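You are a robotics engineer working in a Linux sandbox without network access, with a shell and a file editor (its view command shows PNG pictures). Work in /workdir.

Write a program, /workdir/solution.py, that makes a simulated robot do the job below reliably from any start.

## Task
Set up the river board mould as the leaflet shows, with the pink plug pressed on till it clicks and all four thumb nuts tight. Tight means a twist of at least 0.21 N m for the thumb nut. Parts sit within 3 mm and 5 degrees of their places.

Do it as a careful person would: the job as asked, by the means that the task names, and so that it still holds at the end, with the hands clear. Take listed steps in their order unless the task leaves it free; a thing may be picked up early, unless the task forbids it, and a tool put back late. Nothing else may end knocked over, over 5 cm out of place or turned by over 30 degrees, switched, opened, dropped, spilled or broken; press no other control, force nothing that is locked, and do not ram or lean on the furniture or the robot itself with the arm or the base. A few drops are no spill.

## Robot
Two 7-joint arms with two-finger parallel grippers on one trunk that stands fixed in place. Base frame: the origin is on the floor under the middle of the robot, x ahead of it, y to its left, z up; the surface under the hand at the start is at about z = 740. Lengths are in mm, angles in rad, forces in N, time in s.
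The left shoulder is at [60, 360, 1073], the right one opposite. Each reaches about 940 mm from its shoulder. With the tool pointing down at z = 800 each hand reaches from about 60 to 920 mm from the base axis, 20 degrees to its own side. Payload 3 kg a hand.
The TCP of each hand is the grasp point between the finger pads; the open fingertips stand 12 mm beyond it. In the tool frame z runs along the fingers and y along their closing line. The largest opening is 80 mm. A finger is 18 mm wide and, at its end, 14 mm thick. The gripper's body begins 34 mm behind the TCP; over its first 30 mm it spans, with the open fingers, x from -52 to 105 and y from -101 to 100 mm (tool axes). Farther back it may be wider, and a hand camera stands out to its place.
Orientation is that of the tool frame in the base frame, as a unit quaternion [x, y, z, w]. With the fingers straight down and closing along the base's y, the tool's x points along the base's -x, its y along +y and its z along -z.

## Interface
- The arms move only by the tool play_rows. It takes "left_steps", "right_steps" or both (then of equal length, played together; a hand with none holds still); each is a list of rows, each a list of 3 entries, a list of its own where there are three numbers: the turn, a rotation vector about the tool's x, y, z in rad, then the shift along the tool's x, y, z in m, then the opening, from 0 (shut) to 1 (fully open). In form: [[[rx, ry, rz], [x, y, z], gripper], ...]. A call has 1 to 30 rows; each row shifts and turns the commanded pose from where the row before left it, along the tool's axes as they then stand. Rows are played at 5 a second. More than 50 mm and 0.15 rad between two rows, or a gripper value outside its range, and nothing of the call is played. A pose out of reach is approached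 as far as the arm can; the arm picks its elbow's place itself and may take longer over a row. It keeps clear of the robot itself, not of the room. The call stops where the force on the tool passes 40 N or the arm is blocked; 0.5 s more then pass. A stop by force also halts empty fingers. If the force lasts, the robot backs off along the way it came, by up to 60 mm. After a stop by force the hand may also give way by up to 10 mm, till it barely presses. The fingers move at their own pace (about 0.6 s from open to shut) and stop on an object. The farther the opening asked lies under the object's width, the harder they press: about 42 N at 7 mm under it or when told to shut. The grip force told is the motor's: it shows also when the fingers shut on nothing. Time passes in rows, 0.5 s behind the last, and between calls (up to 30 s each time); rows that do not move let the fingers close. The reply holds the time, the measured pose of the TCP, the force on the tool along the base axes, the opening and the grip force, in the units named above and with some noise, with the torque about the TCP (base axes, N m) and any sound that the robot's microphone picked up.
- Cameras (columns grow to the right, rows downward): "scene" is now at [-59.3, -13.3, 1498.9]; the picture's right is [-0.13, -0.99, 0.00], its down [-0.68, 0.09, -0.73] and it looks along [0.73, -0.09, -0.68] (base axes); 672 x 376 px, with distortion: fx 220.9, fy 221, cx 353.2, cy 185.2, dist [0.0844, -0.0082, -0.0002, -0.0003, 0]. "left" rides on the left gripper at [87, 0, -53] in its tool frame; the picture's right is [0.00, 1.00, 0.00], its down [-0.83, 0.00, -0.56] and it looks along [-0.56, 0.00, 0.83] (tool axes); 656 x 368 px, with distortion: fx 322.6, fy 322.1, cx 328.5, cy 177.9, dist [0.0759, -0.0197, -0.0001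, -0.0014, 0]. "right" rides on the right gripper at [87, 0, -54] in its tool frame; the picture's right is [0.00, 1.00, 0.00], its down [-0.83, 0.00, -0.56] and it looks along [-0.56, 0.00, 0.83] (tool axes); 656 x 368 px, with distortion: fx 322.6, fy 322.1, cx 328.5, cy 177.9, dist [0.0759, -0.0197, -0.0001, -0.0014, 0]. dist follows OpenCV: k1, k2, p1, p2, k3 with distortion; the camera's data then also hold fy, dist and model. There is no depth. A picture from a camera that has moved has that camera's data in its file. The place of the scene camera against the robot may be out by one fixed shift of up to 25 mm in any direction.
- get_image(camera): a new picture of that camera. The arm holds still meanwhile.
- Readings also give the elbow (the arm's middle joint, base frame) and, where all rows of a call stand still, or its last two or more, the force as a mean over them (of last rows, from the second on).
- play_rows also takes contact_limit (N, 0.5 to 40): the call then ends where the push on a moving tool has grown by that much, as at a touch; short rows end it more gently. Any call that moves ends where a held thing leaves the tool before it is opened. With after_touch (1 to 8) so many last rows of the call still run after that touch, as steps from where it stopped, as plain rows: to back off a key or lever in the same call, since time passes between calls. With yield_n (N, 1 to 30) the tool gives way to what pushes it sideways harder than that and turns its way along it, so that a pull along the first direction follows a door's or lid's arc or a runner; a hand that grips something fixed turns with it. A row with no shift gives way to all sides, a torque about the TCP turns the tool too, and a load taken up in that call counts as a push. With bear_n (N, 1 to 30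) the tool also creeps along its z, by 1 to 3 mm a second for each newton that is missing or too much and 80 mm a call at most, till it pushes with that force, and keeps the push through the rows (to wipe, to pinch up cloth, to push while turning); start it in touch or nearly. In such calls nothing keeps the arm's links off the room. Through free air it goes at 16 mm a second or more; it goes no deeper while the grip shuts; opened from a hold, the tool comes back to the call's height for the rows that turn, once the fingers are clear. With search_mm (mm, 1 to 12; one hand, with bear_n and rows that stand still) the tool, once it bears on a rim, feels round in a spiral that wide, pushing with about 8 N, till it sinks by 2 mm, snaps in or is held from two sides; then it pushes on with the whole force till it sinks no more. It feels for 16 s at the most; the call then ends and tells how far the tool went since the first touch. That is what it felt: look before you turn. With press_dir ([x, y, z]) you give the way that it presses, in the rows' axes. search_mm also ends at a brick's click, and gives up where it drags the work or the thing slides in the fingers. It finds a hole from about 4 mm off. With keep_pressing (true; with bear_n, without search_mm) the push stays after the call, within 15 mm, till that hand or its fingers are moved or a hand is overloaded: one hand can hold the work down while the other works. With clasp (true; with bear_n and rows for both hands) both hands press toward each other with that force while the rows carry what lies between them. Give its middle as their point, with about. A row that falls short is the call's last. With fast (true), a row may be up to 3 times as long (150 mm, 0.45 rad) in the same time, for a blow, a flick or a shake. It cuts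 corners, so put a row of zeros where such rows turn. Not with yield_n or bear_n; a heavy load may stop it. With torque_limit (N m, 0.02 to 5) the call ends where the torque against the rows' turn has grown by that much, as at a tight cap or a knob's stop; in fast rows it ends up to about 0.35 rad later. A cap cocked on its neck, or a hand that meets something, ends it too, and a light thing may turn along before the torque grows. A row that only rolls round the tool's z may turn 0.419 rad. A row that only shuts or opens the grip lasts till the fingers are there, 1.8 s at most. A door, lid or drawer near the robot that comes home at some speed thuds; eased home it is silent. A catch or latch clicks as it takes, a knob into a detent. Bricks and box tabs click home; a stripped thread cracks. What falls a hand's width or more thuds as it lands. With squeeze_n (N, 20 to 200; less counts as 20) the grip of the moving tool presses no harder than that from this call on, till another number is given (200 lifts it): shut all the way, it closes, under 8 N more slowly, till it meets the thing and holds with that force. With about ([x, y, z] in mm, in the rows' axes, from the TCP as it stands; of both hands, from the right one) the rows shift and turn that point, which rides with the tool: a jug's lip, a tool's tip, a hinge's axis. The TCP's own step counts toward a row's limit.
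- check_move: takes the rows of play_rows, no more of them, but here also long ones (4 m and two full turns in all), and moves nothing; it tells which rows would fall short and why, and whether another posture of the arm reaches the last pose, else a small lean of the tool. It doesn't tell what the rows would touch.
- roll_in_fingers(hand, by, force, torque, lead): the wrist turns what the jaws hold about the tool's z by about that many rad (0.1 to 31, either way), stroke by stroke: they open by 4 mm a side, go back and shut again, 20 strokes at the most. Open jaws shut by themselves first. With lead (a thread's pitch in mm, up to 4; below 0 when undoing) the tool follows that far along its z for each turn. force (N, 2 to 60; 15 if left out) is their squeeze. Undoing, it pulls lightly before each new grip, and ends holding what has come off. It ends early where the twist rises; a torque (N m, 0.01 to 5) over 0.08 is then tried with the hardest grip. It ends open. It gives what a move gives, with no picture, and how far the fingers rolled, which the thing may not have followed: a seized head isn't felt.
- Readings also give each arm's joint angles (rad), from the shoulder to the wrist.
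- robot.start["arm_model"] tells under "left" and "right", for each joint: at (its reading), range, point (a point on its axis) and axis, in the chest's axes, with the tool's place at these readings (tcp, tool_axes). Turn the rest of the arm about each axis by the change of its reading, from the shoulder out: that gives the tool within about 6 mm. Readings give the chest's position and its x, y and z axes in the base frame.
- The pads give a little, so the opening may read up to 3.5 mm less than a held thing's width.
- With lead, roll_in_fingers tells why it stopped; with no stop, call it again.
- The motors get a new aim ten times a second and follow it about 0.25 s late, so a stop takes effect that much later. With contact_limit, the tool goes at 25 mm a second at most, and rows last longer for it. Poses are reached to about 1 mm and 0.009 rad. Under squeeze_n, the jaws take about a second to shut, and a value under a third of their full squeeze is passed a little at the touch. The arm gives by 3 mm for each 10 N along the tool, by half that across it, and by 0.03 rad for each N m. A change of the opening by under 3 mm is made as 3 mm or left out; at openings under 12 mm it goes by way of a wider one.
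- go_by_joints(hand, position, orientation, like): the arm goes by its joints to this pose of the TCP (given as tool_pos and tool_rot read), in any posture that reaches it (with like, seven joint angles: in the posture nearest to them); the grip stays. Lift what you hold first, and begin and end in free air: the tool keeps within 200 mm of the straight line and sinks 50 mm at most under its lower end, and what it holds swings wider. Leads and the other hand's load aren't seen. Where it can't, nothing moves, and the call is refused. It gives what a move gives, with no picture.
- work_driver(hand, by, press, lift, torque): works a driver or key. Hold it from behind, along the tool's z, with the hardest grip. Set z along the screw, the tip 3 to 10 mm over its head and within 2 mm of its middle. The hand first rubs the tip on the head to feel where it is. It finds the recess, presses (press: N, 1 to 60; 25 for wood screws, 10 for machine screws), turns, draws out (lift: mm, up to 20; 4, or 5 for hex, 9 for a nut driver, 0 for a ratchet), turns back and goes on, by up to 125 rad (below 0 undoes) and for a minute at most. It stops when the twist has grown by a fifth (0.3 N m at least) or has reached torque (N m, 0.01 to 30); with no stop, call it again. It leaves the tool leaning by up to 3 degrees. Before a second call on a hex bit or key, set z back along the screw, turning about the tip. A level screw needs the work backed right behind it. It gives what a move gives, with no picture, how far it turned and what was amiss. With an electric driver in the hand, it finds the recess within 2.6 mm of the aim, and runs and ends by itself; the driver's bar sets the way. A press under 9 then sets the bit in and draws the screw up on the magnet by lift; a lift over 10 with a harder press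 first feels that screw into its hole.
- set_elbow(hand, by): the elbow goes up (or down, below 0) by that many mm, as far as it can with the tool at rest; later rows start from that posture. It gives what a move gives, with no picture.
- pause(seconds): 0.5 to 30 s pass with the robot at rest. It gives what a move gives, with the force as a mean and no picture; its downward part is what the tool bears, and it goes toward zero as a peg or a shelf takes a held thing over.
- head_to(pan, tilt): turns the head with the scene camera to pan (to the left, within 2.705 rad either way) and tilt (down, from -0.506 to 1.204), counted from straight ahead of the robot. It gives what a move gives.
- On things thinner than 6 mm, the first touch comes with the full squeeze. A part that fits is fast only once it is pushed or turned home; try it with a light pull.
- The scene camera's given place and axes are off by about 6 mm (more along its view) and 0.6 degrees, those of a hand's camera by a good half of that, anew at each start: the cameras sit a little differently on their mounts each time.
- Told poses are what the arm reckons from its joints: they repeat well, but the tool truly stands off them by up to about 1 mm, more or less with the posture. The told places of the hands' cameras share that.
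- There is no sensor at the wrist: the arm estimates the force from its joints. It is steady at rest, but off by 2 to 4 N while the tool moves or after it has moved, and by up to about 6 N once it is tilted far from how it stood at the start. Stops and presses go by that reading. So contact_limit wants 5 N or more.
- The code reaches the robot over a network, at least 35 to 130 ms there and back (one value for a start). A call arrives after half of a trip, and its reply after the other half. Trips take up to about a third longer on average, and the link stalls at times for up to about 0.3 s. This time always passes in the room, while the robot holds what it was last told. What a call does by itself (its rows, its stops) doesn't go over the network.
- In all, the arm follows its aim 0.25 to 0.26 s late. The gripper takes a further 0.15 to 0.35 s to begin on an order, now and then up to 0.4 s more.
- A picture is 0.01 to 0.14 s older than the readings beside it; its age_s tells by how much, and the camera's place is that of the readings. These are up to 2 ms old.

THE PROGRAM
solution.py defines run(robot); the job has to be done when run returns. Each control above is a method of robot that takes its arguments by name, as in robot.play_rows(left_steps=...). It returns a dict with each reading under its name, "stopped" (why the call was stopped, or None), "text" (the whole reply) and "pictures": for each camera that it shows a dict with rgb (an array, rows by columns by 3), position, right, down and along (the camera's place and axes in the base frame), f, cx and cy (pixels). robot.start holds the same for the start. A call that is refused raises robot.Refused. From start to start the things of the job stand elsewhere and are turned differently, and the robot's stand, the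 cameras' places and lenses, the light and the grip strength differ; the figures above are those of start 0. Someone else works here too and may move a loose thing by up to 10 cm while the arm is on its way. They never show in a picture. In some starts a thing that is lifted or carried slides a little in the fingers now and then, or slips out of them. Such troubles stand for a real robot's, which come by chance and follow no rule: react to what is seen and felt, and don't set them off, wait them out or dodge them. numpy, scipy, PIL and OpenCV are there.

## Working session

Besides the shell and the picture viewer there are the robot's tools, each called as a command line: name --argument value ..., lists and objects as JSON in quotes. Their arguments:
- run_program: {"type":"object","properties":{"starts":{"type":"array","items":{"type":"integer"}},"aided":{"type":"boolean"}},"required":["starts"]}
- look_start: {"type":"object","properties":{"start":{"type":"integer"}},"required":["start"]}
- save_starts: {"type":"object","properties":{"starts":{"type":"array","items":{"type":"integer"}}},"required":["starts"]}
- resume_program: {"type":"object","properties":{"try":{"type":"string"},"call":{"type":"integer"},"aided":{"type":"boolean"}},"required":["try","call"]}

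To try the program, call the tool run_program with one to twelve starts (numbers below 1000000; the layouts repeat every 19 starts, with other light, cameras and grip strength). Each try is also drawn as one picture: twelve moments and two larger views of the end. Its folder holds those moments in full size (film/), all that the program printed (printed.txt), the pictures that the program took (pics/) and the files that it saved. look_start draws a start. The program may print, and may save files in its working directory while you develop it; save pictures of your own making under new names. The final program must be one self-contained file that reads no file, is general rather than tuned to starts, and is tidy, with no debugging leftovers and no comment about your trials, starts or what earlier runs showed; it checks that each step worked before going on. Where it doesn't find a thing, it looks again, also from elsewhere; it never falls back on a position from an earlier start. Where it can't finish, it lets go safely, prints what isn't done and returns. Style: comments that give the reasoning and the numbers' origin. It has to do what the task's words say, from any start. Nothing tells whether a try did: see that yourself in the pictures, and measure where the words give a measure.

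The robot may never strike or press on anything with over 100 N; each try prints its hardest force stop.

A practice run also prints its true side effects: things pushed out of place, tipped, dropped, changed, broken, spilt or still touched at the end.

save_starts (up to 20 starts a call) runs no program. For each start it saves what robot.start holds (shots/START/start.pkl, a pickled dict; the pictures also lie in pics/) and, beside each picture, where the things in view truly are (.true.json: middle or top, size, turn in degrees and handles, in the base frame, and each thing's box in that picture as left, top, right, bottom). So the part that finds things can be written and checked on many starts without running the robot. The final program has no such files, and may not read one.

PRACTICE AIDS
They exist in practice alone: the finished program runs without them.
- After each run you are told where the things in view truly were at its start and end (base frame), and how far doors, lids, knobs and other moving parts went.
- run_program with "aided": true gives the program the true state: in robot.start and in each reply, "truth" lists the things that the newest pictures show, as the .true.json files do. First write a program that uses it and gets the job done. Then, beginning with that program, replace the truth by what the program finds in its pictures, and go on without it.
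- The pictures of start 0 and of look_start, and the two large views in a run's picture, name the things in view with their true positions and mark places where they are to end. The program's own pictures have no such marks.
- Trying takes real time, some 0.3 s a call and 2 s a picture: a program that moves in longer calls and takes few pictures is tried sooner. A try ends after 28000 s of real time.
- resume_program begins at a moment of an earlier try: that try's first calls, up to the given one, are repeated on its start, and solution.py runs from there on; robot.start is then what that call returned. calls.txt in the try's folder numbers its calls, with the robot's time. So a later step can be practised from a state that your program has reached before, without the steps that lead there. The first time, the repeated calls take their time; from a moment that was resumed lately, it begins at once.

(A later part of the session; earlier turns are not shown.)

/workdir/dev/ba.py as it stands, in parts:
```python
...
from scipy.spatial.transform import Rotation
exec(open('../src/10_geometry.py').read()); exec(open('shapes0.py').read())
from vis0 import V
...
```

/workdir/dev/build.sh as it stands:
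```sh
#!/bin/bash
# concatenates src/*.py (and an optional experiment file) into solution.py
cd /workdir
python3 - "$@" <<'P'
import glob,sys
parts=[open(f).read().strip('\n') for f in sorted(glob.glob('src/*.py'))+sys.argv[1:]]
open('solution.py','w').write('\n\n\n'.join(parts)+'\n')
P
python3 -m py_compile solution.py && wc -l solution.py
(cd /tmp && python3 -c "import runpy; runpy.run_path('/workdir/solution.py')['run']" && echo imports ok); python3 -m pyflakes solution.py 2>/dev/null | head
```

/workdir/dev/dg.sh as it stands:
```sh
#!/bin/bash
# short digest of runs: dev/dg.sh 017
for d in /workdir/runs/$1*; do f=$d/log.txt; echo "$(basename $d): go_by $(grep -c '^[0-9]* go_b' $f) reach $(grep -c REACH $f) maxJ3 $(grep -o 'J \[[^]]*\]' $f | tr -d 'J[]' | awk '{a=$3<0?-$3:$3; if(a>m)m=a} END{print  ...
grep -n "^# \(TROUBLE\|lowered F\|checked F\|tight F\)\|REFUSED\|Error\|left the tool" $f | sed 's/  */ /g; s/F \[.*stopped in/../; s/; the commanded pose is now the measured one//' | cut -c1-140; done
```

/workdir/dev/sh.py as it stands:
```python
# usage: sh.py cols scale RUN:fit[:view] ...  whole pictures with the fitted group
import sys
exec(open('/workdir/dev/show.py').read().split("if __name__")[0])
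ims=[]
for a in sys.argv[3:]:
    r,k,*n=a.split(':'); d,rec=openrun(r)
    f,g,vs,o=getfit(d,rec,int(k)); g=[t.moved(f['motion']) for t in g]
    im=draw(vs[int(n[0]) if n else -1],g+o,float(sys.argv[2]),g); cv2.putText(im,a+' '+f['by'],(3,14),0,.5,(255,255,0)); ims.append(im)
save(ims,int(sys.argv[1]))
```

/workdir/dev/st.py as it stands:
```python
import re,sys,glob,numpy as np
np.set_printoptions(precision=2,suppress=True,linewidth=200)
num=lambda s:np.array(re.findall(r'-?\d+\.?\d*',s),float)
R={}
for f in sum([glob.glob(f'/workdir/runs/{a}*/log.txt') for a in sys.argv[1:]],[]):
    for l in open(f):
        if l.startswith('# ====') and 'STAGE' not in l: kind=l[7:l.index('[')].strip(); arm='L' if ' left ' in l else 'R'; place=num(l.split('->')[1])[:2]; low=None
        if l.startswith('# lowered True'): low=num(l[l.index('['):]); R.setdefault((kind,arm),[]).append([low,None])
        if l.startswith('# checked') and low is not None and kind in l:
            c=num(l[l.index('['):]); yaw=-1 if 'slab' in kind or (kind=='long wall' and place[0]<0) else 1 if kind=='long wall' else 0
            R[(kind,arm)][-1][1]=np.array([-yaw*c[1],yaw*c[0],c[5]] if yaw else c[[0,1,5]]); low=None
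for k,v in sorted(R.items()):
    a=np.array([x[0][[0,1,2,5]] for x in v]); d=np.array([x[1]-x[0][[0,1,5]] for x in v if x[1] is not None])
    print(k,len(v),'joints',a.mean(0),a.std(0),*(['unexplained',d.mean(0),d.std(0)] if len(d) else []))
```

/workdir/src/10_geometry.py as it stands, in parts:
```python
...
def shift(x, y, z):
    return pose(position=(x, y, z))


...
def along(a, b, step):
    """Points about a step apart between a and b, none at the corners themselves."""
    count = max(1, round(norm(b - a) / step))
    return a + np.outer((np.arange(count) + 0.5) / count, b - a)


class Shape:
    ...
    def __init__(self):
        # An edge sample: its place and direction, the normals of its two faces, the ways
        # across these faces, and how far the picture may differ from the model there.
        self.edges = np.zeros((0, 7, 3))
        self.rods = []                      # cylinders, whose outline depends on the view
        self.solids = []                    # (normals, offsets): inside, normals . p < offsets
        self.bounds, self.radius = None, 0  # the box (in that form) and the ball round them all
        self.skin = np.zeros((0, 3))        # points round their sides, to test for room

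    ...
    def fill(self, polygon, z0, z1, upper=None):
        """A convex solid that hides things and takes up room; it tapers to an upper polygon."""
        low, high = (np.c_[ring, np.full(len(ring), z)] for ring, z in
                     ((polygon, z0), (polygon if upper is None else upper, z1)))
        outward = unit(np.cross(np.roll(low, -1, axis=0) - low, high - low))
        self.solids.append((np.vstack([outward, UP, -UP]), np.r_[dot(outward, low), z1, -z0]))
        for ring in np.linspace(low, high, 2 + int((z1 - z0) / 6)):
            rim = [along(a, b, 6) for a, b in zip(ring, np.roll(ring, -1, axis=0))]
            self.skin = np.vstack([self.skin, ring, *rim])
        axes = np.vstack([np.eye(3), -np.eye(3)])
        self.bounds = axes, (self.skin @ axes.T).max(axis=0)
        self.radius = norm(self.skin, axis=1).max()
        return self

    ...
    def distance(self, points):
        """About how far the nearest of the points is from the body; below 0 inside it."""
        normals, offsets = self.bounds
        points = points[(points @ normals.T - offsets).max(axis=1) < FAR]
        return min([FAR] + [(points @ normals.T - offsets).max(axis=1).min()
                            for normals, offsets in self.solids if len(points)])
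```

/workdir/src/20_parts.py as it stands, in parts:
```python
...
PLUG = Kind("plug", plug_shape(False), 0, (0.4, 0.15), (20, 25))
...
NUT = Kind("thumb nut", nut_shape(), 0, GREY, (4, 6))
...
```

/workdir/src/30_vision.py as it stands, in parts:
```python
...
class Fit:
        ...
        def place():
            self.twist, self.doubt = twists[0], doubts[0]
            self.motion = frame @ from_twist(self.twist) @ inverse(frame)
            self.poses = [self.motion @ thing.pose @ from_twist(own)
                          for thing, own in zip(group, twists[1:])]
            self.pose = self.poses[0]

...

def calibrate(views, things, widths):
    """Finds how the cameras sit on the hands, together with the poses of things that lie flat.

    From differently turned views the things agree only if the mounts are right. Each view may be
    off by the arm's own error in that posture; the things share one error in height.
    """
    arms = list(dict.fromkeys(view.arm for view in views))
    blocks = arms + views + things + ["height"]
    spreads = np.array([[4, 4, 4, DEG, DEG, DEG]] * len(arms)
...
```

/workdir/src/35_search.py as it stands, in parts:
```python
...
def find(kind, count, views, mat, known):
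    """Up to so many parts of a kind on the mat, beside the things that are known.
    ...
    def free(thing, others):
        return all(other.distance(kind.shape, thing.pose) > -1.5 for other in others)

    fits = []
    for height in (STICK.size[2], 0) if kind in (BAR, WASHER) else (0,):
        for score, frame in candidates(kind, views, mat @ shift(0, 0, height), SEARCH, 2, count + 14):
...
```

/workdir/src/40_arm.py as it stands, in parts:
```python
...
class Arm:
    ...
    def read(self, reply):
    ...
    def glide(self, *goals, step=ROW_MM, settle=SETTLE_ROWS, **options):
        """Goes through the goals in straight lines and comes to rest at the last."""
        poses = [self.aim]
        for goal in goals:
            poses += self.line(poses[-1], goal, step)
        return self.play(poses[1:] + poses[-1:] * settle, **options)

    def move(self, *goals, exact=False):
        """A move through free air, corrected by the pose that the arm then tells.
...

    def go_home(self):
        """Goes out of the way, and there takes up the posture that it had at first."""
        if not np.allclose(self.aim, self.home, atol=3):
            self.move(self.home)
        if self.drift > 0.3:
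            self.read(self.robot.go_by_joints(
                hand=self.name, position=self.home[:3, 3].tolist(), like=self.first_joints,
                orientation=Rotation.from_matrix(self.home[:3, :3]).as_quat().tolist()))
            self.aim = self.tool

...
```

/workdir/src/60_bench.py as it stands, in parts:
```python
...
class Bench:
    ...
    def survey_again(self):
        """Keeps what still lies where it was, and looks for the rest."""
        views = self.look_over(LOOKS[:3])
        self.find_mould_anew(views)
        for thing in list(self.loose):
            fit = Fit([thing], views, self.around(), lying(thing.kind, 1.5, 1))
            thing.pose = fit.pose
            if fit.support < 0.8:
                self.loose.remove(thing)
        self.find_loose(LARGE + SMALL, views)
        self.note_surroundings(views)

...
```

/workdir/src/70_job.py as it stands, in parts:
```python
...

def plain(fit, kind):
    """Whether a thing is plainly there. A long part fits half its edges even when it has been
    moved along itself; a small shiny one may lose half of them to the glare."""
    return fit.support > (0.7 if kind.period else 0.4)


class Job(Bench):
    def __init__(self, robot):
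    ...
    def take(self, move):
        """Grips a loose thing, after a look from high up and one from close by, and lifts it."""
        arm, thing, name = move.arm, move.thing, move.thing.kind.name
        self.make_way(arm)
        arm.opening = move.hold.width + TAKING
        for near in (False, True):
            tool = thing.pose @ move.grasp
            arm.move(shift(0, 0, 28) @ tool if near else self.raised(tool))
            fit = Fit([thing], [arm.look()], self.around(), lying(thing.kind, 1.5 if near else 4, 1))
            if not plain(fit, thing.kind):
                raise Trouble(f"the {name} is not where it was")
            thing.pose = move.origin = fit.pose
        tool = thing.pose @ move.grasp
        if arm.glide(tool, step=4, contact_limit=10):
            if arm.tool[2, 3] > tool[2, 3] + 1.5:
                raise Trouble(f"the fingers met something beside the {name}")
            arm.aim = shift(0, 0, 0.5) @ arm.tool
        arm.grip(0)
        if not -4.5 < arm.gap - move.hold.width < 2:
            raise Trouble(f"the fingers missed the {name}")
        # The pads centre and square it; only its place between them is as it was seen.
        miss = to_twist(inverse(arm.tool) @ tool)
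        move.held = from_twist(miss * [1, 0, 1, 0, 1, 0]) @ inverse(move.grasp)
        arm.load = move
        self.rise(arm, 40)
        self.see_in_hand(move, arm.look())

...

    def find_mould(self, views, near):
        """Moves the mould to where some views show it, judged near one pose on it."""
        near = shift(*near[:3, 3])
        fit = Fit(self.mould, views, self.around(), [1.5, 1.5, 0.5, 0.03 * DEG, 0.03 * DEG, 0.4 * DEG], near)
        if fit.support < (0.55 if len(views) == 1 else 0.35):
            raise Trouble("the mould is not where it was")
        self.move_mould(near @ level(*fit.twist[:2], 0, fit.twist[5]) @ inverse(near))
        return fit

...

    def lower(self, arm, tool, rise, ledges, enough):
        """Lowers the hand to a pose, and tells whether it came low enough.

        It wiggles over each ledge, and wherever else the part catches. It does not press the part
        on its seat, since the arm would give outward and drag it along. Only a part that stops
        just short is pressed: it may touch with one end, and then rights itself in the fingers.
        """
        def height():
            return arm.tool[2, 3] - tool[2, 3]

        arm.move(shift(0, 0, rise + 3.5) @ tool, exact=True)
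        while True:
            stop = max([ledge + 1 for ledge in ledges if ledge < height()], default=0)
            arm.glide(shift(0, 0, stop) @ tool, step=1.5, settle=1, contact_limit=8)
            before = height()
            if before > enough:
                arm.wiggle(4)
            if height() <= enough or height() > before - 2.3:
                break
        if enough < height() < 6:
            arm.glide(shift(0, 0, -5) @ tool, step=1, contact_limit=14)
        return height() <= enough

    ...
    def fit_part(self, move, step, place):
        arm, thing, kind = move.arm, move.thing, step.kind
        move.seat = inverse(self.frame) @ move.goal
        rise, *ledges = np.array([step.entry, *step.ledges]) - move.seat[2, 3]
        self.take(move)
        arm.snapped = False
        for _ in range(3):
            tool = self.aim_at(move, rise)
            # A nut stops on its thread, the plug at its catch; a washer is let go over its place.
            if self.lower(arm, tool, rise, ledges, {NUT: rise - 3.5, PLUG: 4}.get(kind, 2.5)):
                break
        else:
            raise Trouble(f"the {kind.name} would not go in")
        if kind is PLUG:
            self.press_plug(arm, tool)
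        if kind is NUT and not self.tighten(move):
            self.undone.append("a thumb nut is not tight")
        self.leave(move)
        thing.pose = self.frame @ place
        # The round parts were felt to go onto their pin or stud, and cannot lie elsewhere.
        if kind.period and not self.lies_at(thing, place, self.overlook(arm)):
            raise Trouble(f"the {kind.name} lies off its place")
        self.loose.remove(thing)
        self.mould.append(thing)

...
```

run_program --starts '[21,22,23,24]'

```text
start 21: the program ran to its end; ended at 1516 s after 487 calls; force stops 0; side effects: none; picture: runs/017_start21/film.png
truly, at the start (base frame, mm): mould base middle [703.0, -154.0, 792.0], turned -91.0 degrees; long wall middle [750.0, 31.0, 770.0], turned 179.0 degrees; end wall middle [821.0, 160.0, 770.0], turned -91.0 degrees; walnut slab middle [725.0, 94.0, 762.0], turned -1.0 degrees; press block middle [671.0, 161.0, 760.0], turned -91.0 degrees; clamp bar middle [797.0, 215.0, 765.0], turned -91.0 degrees; long wall middle [746.0, -340.0, 770.0], turned -1.0 degrees; end wall middle [815.0, -470.0, 770.0], turned -91.0 degrees; maple slab middle [721.0, -404.0, 762.0], turned 179.0 degrees; press block middle [665.0, -469.0, 760.0], turned -91.0 degrees; clamp bar middle [790.0, -525.0, 765.0], turned -91.0 degrees; thick washer middle [762.0, 273.0, 761.0], turned -91.0 degrees; thick washer middle [827.0, 273.0, 761.0], turned -91.0 degrees; thick washer middle [754.0, -583.0, 761.0], turned -91.0 degrees; thick washer middle [819.0, -583.0, 761.0], turned -91.0 degrees; thumb nut middle [669.0, 218.0, 760.0], turned -1.0 degrees
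truly, at the end (base frame, mm): mould base middle [702.0, -154.0, 792.0], turned -90.0 degrees; long wall middle [634.0, -152.0, 790.0], turned -90.0 degrees; end wall middle [704.0, -37.0, 790.0], turned -91.0 degrees; walnut slab middle [667.0, -154.0, 782.0], turned -90.0 degrees; press block middle [701.0, -207.0, 800.0], turned -90.0 degrees; clamp bar middle [702.0, -100.0, 813.0], turned -90.0 degrees; long wall middle [769.0, -154.0, 790.0], turned 90.0 degrees; end wall middle [702.0, -269.0, 790.0], turned -91.0 degrees; maple slab middle [735.0, -154.0, 782.0], turned 90.0 degrees; press block middle [702.0, -98.0, 800.0], turned -90.0 degrees; clamp bar middle [701.0, -209.0, 813.0], turned -90.0 degrees; thick washer middle [635.0, -99.0, 819.0], turned -136.0 degrees; thick washer middle [634.0, -208.0, 819.0], turned -136.0 degrees; thick washer middle [769.0, -99.0, 819.0], turned -57.0 degrees; thick washer middle [768.0, -209.0, 819.0], turned -57.0 degrees; thumb nut middle [635.0, -98.0, 829.0], turned -66.0 degrees
The mould is set up.

start 22: the program ran to its end; ended at 1978 s after 705 calls; force stops 0; side effects: none; picture: runs/017_start22/film.png
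truly, at the start (base frame, mm): mould base middle [708.0, -159.0, 792.0], turned -93.0 degrees; long wall middle [764.0, 25.0, 770.0], turned 177.0 degrees; end wall middle [841.0, 149.0, 770.0], turned -93.0 degrees; walnut slab middle [743.0, 89.0, 762.0], turned -3.0 degrees; press block middle [691.0, 158.0, 760.0], turned -93.0 degrees; clamp bar middle [819.0, 206.0, 765.0], turned -93.0 degrees; long wall middle [743.0, -347.0, 770.0], turned -3.0 degrees; end wall middle [805.0, -480.0, 770.0], turned -93.0 degrees; maple slab middle [714.0, -409.0, 762.0], turned 177.0 degrees; press block middle [655.0, -471.0, 760.0], turned -93.0 degrees; clamp bar middle [777.0, -533.0, 765.0], turned -93.0 degrees; thick washer middle [788.0, 266.0, 761.0], turned -93.0 degrees; thick washer middle [853.0, 262.0, 761.0], turned -93.0 degrees; thick washer middle [739.0, -589.0, 761.0], turned -93.0 degrees; thick washer middle [803.0, -593.0, 761.0], turned -93.0 degrees; thumb nut middle [692.0, 215.0, 760.0], turned -3.0 degrees
truly, at the end (base frame, mm): mould base middle [706.0, -159.0, 792.0], turned -93.0 degrees; long wall middle [639.0, -154.0, 790.0], turned -93.0 degrees; end wall middle [715.0, -43.0, 790.0], turned -93.0 degrees; walnut slab middle [672.0, -156.0, 782.0], turned -93.0 degrees; press block middle [710.0, -104.0, 800.0], turned -93.0 degrees; clamp bar middle [709.0, -104.0, 813.0], turned -93.0 degrees; long wall middle [773.0, -162.0, 790.0], turned 86.0 degrees; end wall middle [699.0, -274.0, 790.0], turned -93.0 degrees; maple slab middle [740.0, -161.0, 782.0], turned 87.0 degrees; press block middle [704.0, -214.0, 800.0], turned -93.0 degrees; clamp bar middle [703.0, -214.0, 813.0], turned -93.0 degrees; thick washer middle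 [643.0, -100.0, 819.0], turned -132.0 degrees; thick washer middle [637.0, -210.0, 819.0], turned -137.0 degrees; thick washer middle [776.0, -108.0, 819.0], turned -43.0 degrees; thick washer middle [770.0, -217.0, 819.0], turned -59.0 degrees; thumb nut middle [770.0, -217.0, 829.0], turned -167.0 degrees
Trying again: the walnut slab lies off its place.
Trying again: the part slipped out of the right hand.
Trying again: the walnut slab lies off its place.
Trying again: the walnut slab lies off its place.
Trying again: the walnut slab lies off its place.
Trying again: the clamp bar is not where it was.
Trying again: the thumb nut is not where it was.
Trying again: the thumb nut is not where it was.
The mould is set up.

start 23: the program ran to its end; ended at 1653 s after 537 calls; force stops 0; side effects: none; picture: runs/017_start23/film.png
truly, at the start (base frame, mm): mould base middle [730.0, -166.0, 792.0], turned -88.0 degrees; long wall middle [769.0, 21.0, 770.0], turned -178.0 degrees; end wall middle [834.0, 152.0, 770.0], turned -88.0 degrees; walnut slab middle [741.0, 83.0, 762.0], turned 2.0 degrees; press block middle [684.0, 147.0, 760.0], turned -88.0 degrees; clamp bar middle [807.0, 207.0, 765.0], turned -88.0 degrees; long wall middle [782.0, -351.0, 770.0], turned 2.0 degrees; end wall middle [857.0, -477.0, 770.0], turned -88.0 degrees; maple slab middle [759.0, -415.0, 762.0], turned -178.0 degrees; press block middle [707.0, -483.0, 760.0], turned -88.0 degrees; clamp bar middle [834.0, -533.0, 765.0], turned -88.0 degrees; thick washer middle [770.0, 263.0, 761.0], turned -88.0 degrees; thick washer middle [835.0, 266.0, 761.0], turned -88.0 degrees; thick washer middle [801.0, -592.0, 761.0], turned -88.0 degrees; thick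 washer middle [866.0, -590.0, 761.0], turned -88.0 degrees; thumb nut middle [679.0, 204.0, 760.0], turned 2.0 degrees
truly, at the end (base frame, mm): mould base middle [725.0, -164.0, 792.0], turned -89.0 degrees; long wall middle [658.0, -165.0, 790.0], turned -89.0 degrees; end wall middle [723.0, -48.0, 790.0], turned -88.0 degrees; walnut slab middle [690.0, -164.0, 782.0], turned -89.0 degrees; press block middle [726.0, -218.0, 800.0], turned -88.0 degrees; clamp bar middle [723.0, -109.0, 813.0], turned -89.0 degrees; long wall middle [792.0, -162.0, 790.0], turned 91.0 degrees; end wall middle [728.0, -279.0, 790.0], turned -88.0 degrees; maple slab middle [759.0, -163.0, 782.0], turned 91.0 degrees; press block middle [723.0, -110.0, 800.0], turned -88.0 degrees; clamp bar middle [725.0, -218.0, 813.0], turned -89.0 degrees; thick washer middle [657.0, -110.0, 819.0], turned -118.0 degrees; thick washer middle [659.0, -220.0, 819.0], turned -116.0 degrees; thick washer middle [792.0, -217.0, 819.0], turned -58.0 degrees; thick washer middle [790.0, -107.0, 819.0], turned -57.0 degrees; thumb nut middle [657.0, -110.0, 829.0], turned -67.0 degrees
Trying again: the walnut slab lies off its place.
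The mould is set up.

start 24: the program ran to its end; ended at 1602 s after 532 calls; force stops 0; side effects: none; picture: runs/017_start24/film.png
truly, at the start (base frame, mm): mould base middle [714.0, -136.0, 792.0], turned -92.0 degrees; long wall middle [767.0, 48.0, 770.0], turned 178.0 degrees; end wall middle [842.0, 174.0, 770.0], turned -92.0 degrees; walnut slab middle [744.0, 112.0, 762.0], turned -2.0 degrees; press block middle [692.0, 180.0, 760.0], turned -92.0 degrees; clamp bar middle [819.0, 230.0, 765.0], turned -92.0 degrees; long wall middle [752.0, -324.0, 770.0], turned -2.0 degrees; end wall middle [816.0, -455.0, 770.0], turned -92.0 degrees; maple slab middle [724.0, -386.0, 762.0], turned 178.0 degrees; press block middle [666.0, -449.0, 760.0], turned -92.0 degrees; clamp bar middle [789.0, -509.0, 765.0], turned -92.0 degrees; thick washer middle [786.0, 290.0, 761.0], turned -92.0 degrees; thick washer middle [851.0, 287.0, 761.0], turned -92.0 degrees; thick washer middle [752.0, -566.0, 761.0], turned -92.0 degrees; thick washer middle [817.0, -568.0, 761.0], turned -92.0 degrees; thumb nut middle [691.0, 237.0, 760.0], turned -2.0 degrees
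truly, at the end (base frame, mm): mould base middle [712.0, -136.0, 792.0], turned -92.0 degrees; long wall middle [645.0, -132.0, 790.0], turned -93.0 degrees; end wall middle [719.0, -20.0, 790.0], turned -93.0 degrees; walnut slab middle [677.0, -135.0, 782.0], turned -92.0 degrees; press block middle [715.0, -82.0, 800.0], turned -93.0 degrees; clamp bar middle [715.0, -81.0, 813.0], turned -92.0 degrees; long wall middle [779.0, -139.0, 790.0], turned 87.0 degrees; end wall middle [706.0, -251.0, 790.0], turned -93.0 degrees; maple slab middle [747.0, -137.0, 782.0], turned 87.0 degrees; press block middle [710.0, -190.0, 800.0], turned -93.0 degrees; clamp bar middle [709.0, -190.0, 813.0], turned -93.0 degrees; thick washer middle [648.0, -78.0, 819.0], turned -123.0 degrees; thick washer middle [643.0, -188.0, 819.0], turned -138.0 degrees; thick washer middle [776.0, -194.0, 819.0], turned -57.0 degrees; thick washer middle [782.0, -84.0, 819.0], turned -56.0 degrees; thumb nut middle [781.0, -84.0, 829.0], turned -151.0 degrees
Trying again: the part slipped out of the right hand.
The mould is set up.
```

```bash
cd /workdir; cp -r src dev/src_017; dev/dg.sh 017; python3 dev/st.py 017 | grep "slab\|block\|end wall"
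```

```text
017_start21: go_by 6 reach 0 maxJ3 0.8 tight 4 0 thuds
017_start22: go_by 5 reach 0 maxJ3 0.8 tight 4 0 thuds
125:# checked False walnut slab [ 0.82 0.54 -0.25 -0. 0. 0.52] sup 0.93
126:# TROUBLE fit_part the walnut slab lies off its place
154:110 play {right: 10} t 245.6 [ 673.6 -174.3 885.5] .. row 10 (right hand): the held thing left the tool 
155:# TROUBLE take the part slipped out of the right hand
210:# checked False walnut slab [-0.68 -1.37 0.19 -0.01 0. 0.06] sup 0.98
211:# TROUBLE fit_part the walnut slab lies off its place
264:# checked False walnut slab [-1. -1.25 -0. -0. 0. 0.01] sup 0.98
265:# TROUBLE fit_part the walnut slab lies off its place
321:# checked False walnut slab [-1.21 -1.42 0.08 -0.01 0. 0.27] sup 0.98
322:# TROUBLE fit_part the walnut slab lies off its place
723:# TROUBLE take the clamp bar is not where it was
960:# TROUBLE take the thumb nut is not where it was
1044:# TROUBLE take the thumb nut is not where it was
017_start23: go_by 4 reach 0 maxJ3 0.9 tight 4 0 thuds
104:# checked False walnut slab [ 1.03 0.7 0.14 -0. 0. -0.72] sup 0.97
105:# TROUBLE fit_part the walnut slab lies off its place
017_start24: go_by 12 reach 0 maxJ3 0.9 tight 4 0 thuds
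119:80 play {right: 11} t 178.4 [ 713.9 -382.8 879.5] .. row 9 (right hand): the held thing left the tool 
120:# TROUBLE take the part slipped out of the right hand
('end wall', 'L') 4 joints [1.11 0.02 1.28 0.02] [0.31 0.23 0.67 0.11] unexplained [-0.88  0.52 -0.18] [0.44 0.19 0.17]
('end wall', 'R') 4 joints [0.83 0.13 1.29 0.23] [0.47 0.23 0.7  0.27] unexplained [-0.36  0.15 -0.33] [0.53 0.23 0.17]
('maple slab', 'R') 4 joints [ 0.15 -0.07  0.42  0.06] [0.22 0.18 0.16 0.16] unexplained [-0.05  0.01  0.01] [0.36 0.14 0.09]
('press block', 'L') 2 joints [-0.07 -0.58  0.5  -0.27] [0.01 0.14 0.04 0.2 ] unexplained [0.17 0.08 0.09] [0.17 0.17 0.01]
('press block', 'R') 6 joints [0.29 0.04 0.35 0.03] [0.28 0.4  0.33 0.15] unexplained [-0.27  0.1   0.08] [0.27 0.23 0.17]
('walnut slab', 'L') 3 joints [0.2  0.15 1.06 0.06] [0.08 0.15 0.18 0.18] unexplained [ 0.21 -0.53  0.23] [0.03 0.24 0.31]
('walnut slab', 'R') 6 joints [0.28 0.03 0.93 0.02] [0.16 0.24 0.2  0.22] unexplained [-0.73  0.57 -0.07] [1.   0.8  0.17]
```

```bash
cd /workdir; f=runs/017_start22/log.txt; sed -n '100,380p' $f | grep "^# \(====\|held\|lowered\|checked\)" | sed 's/  */ /g' | awk '!/held/ || (++k%3==0)' | cut -c1-100; for n in 960 1044; do sed -n "$((n-8)),$((n))p" $f | grep "fit\|====" | sed 's/  */ /g; s/ +- .*//' | cut -c1-110; done;  grep "==== thumb\|STAGE" $f | cut -c1-60
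```

```text
# lowered True rise 0.0 [ 0.31 0. 1.28 -0.25 0.06 -0.12]
# checked False walnut slab [ 0.82 0.54 -0.25 -0. 0. 0.52] sup 0.93
# ==== walnut slab [-35. -1.] -> [-35. 0.] right [15. -0.01 19. ] [86.78 -0. 0. ] 265.5
# ==== walnut slab [-37. -3.] -> [-35. 0.] right [15. -0.01 19. ] [86.84 -0. 0. ] 287.93
# held [-0.54 0.07 0.08 -0.01 -0.23 -0.03] sup 0.91 1.00
# lowered True rise 0.0 [ 0.16 -0.41 1.24 0.13 0. 0.17]
# checked False walnut slab [-0.68 -1.37 0.19 -0.01 0. 0.06] sup 0.98
# ==== walnut slab [-37. 1.] -> [-35. 0.] right [15. -0.01 19. ] [86.86 0. -0. ] 321.54
# held [-0.15 0.08 0.01 -0.01 0.07 0.06] sup 0.97 1.00
# lowered True rise 0.0 [ 0.31 0.33 0.83 -0. -0.14 0.07]
# checked False walnut slab [-1. -1.25 -0. -0. 0. 0.01] sup 0.98
# ==== walnut slab [-36. 1.] -> [-35. 0.] right [15. -0.01 19. ] [86.79 0. 0. ] 354.25
# held [ 0.53 0.08 0. -0.01 -0.03 0.19] sup 0.98 1.00
# lowered True rise 0.0 [ 0.59 -0.02 0.94 0.1 0.17 0.37]
# checked False walnut slab [-1.21 -1.42 0.08 -0.01 0. 0.27] sup 0.98
# ==== walnut slab [-36. 1.] -> [-35. 0.] right [15. -0.01 19. ] [86.81 -0. 0. ] 387.86
# held [-0.94 0.02 -0.87 0.02 -0.34 0.02] sup 0.96 0.98
# lowered True rise 0.0 [ 0.15 -0.05 1.07 0.25 -0.21 -0.07]
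# checked True walnut slab [-0.7 0.36 0.03 -0. 0. 0.11] sup 0.99
# ==== STAGE thumb nut
 fit 231 take thumb nut 1 sup 0.13 n 85 [-0.1 8.01 0. -0. -0. -0. ]
# ==== STAGE thumb nut
 fit 246 take thumb nut 1 sup 0.00 n 73 [ 0.65 0.45 0.02 -0. -0. 0. ]
# ==== thumb nut [-14. 432.] -> [-67.  55.] left [ 0.  0. 16
# ==== STAGE thumb nut
# ==== STAGE thumb nut
# ==== thumb nut [-20. 180.] -> [ 67. -55.] right [ 0.  0. 1
# ==== STAGE thumb nut
# ==== thumb nut [ -16. -432.] -> [-67. -55.] right [ 0.  0.
# ==== thumb nut [ -39. -373.] -> [67. 55.] right [ 0.  0. 1
```

```bash
cd /workdir; f=runs/017_start22/log.txt; sed -n '180,380p' $f | grep "fit .* find_mould" | sed 's/  */ /g; s/mould base//; s/find_mould//' | awk '{print $2,$5,$7,$8,$9,$10,$11,$12}' | head -9 | tr '\n' ';'; k=$(sed -n '180,380p' $f | grep "fit .* find_mould" | awk '{print $2}' | sed -n 2p); python3 dev/sh.py 2 1.0 17_22:$k:0 17_22:$k:1 17_22:231 17_22:246
```

```text
30 0.97 315 [ 0.37 -0.59 -0.23 -0.;33 0.84 543 [-0.01 0.11 0.12 -0. -0.;34 0.97 503 [-0.1 0.7 0.09 0.01 0.01;42 0.98 317 [ 0. -0.39 -0.08 -0.;45 0.82 541 [ 0.04 0.08 0.11 0.;46 0.96 504 [ 0.13 0.26 -0.15 0.01;54 0.97 324 [ 0.06 -0.22 -0.05 -0.;57 0.84 515 [ 0.1 0.01 0.27 -0.;58 0.96 503 [-0.05 0.54 -0.15 0.02 0.01;
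```

View /workdir/dev/v.png

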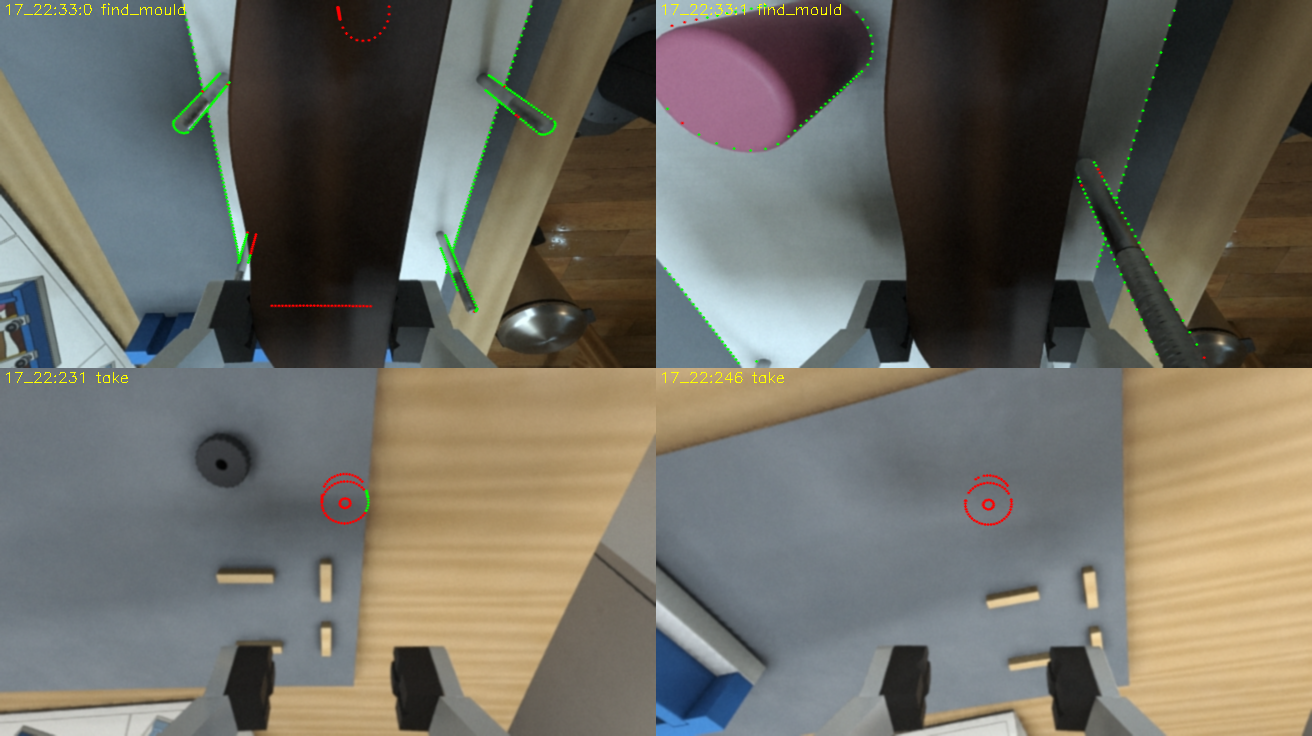

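```bash
cd /workdir; f=runs/017_start22/log.txt; sed -n '194,208p;366,378p' $f | grep -v "image\|^#\|find_mould" | sed 's/  */ /g; s/ +- .*//; s/J \[[^]]*\]//; s/<genexpr> walnut slab 1//' | cut -c1-115
```

```text
 fit 31  sup 0.92 n 54 [-0. 0. 0.02 -0.01 -0.01 0.03]
 fit 32  sup 0.96 n 54 [-0.33 -0. 0.08 -0.04 0.03 0.03]
137 play {right: 3} t 297.4 [ 673. -173.3 794.4] F [0.6 0.8 0.1]  gap 41.0 30.7 
138 play {right: 3} t 298.6 [ 672. -173.2 795.3] F [ 1.1 1.2 -0.6]  gap 41.0 31.3 
139 play {right: 3} t 299.7 [ 673.3 -172.5 793.8] F [ 0.7 1.7 -0.3]  gap 41.0 30.9 
140 play {right: 3} t 300.9 [ 673. -173.1 795.1] F [ 0.9 1.7 -1.1]  gap 41.0 30.9 
141 play {right: 4, contact_limit: 8} t 302.2 [ 672.9 -173.2 792.4] F [ 0.9 1.5 -0.1]  gap 41.0 31.0 
142 play {right: 3} t 303.6 [ 672.7 -173. 791.5] F [0.8 1.5 1.5]  gap 47.2 0.1 
143 play {right: 8} t 305.7 [ 672.5 -173.1 886.8] F [ 1.1 1.3 -0.3]  gap 47.2 0.0 
144 play {right: 14} t 309.1 [ 686.2 -161.2 949.1] F [ 0.3 0.8 -1.1]  gap 47.2 0.1 
243 play {right: 3} t 487.7 [ 673.2 -174.4 793.5] F [ 0.4 0.4 -1.1]  gap 41.0 30.8 
244 play {right: 3} t 488.8 [ 672.3 -173.2 793.3] F [ 1. 0. -0.5]  gap 41.0 30.6 
245 play {right: 3} t 490.0 [ 673.1 -173.2 794.2] F [ 0.6 0.5 -1.1]  gap 41.0 31.1 
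246 play {right: 3} t 491.1 [ 672.8 -172.9 793.2] F [ 0.6 0.3 -1.1]  gap 41.0 30.7 
247 play {right: 3} t 492.3 [ 672.7 -173.1 793.9] F [-0.2 0.5 -1.7]  gap 41.0 30.8 
248 play {right: 4, contact_limit: 8} t 493.6 [ 672.9 -173.2 791.3] F [0.6 0.6 1.7]  gap 41.0 31.3 
249 play {right: 3} t 495.2 [ 673. -173.1 790.3] F [0. 0.9 0.6]  gap 47.2 0.0 
250 play {right: 9} t 497.5 [ 672.2 -173.5 886.7] F [ 0.4 1.1 -1.1]  gap 47.2 0.1 
251 play {right: 14} t 500.9 [ 686.3 -161.5 948. ] F [-0.5 0.6 -0.1]  gap 47.2 0.0 
```

```bash
cd /workdir; python3 - <<'P'
def sub(f,a,b):
    s=open(f).read(); assert s.count(a)==1,(f,a); open(f,'w').write(s.replace(a,b))
A,B,J='src/40_arm.py','src/60_bench.py','src/70_job.py'
sub('src/10_geometry.py','''        axes = np.vstack([np.eye(3), -np.eye(3)])
''','''        self.skin = np.vstack([self.skin, (low + high).mean(axis=0) / 2])
        axes = np.vstack([np.eye(3), -np.eye(3)])
''')
sub('src/10_geometry.py','# points round their sides, to test for room','# points round their sides and in their middles')
sub('src/35_search.py','''        return all(other.distance(kind.shape, thing.pose) > -1.5 for other in others)
''','''        return all(other.distance(kind.shape, thing.pose) > -1.5
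                   and (other.kind is not kind or norm((other.pose - thing.pose)[:2, 3]) > 8)
                   for other in others)
''')
plain='''def plain(fit, kind):
    """Whether a thing is plainly there. A long part fits half its edges even when it has been
    moved along itself; a small shiny one may lose half of them to the glare."""
    return fit.support > (0.7 if kind.period else 0.4)


'''
sub(J,plain,'')
sub('src/30_vision.py','def calibrate(',plain+'def calibrate(')
sub(B,'if fit.support < 0.8:','if not plain(fit, thing.kind):')
sub(A,'''    def go_home(self):''','''    def centre(self, goal):
        """Takes out the sideways lag that the arm gathers on a long way down."""
        for _ in range(2):
            miss = (goal - self.tool)[:2, 3]
            if norm(miss) > 0.7:
                self.glide(shift(*miss, 0) @ self.aim)

    def go_home(self):''')
sub(J,'''    def lower(self, arm, tool, rise, ledges, enough):
        """Lowers the hand to a pose, and tells whether it came low enough.

        It wiggles over each ledge, and wherever else the part catches. It does not press the part
        on its seat, since the arm would give outward and drag it along. Only a part that stops
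        just short is pressed: it may touch with one end, and then rights itself in the fingers.
        """''','''    def lower(self, arm, tool, rise, ledges, enough, beyond):
        """Lowers the hand to a pose and a little beyond, and tells whether it came low enough.

        It wiggles over each ledge, and wherever else the part catches. A part that stops just
        short is pressed: it may touch with one end, and then rights itself in the fingers.
        """''')
sub(J,'default=0)','default=-beyond)')
sub(J,'''            # A nut stops on its thread, the plug at its catch; a washer is let go over its place.
            if self.lower(arm, tool, rise, ledges, {NUT: rise - 3.5, PLUG: 4}.get(kind, 2.5)):''','''            # A nut stops on its thread and the plug at its catch. A part should just touch its
            # seat: let go in the air it hops aside, and pressed it is dragged as the arm gives.
            enough = {NUT: rise - 3.5, PLUG: 4}.get(kind, 2.5)
            if self.lower(arm, tool, rise, ledges, enough, 0 if move.hold.drop else 1.6):''')
sub(J,'''        if kind is PLUG:
            self.press_plug''','''        if kind.period:
            arm.centre(self.frame @ move.seat @ inverse(move.held))
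        if kind is PLUG:
            self.press_plug''')
P
dev/build.sh dev/log.py dev/x3.py
```

```text
1554 solution.py
imports ok
```

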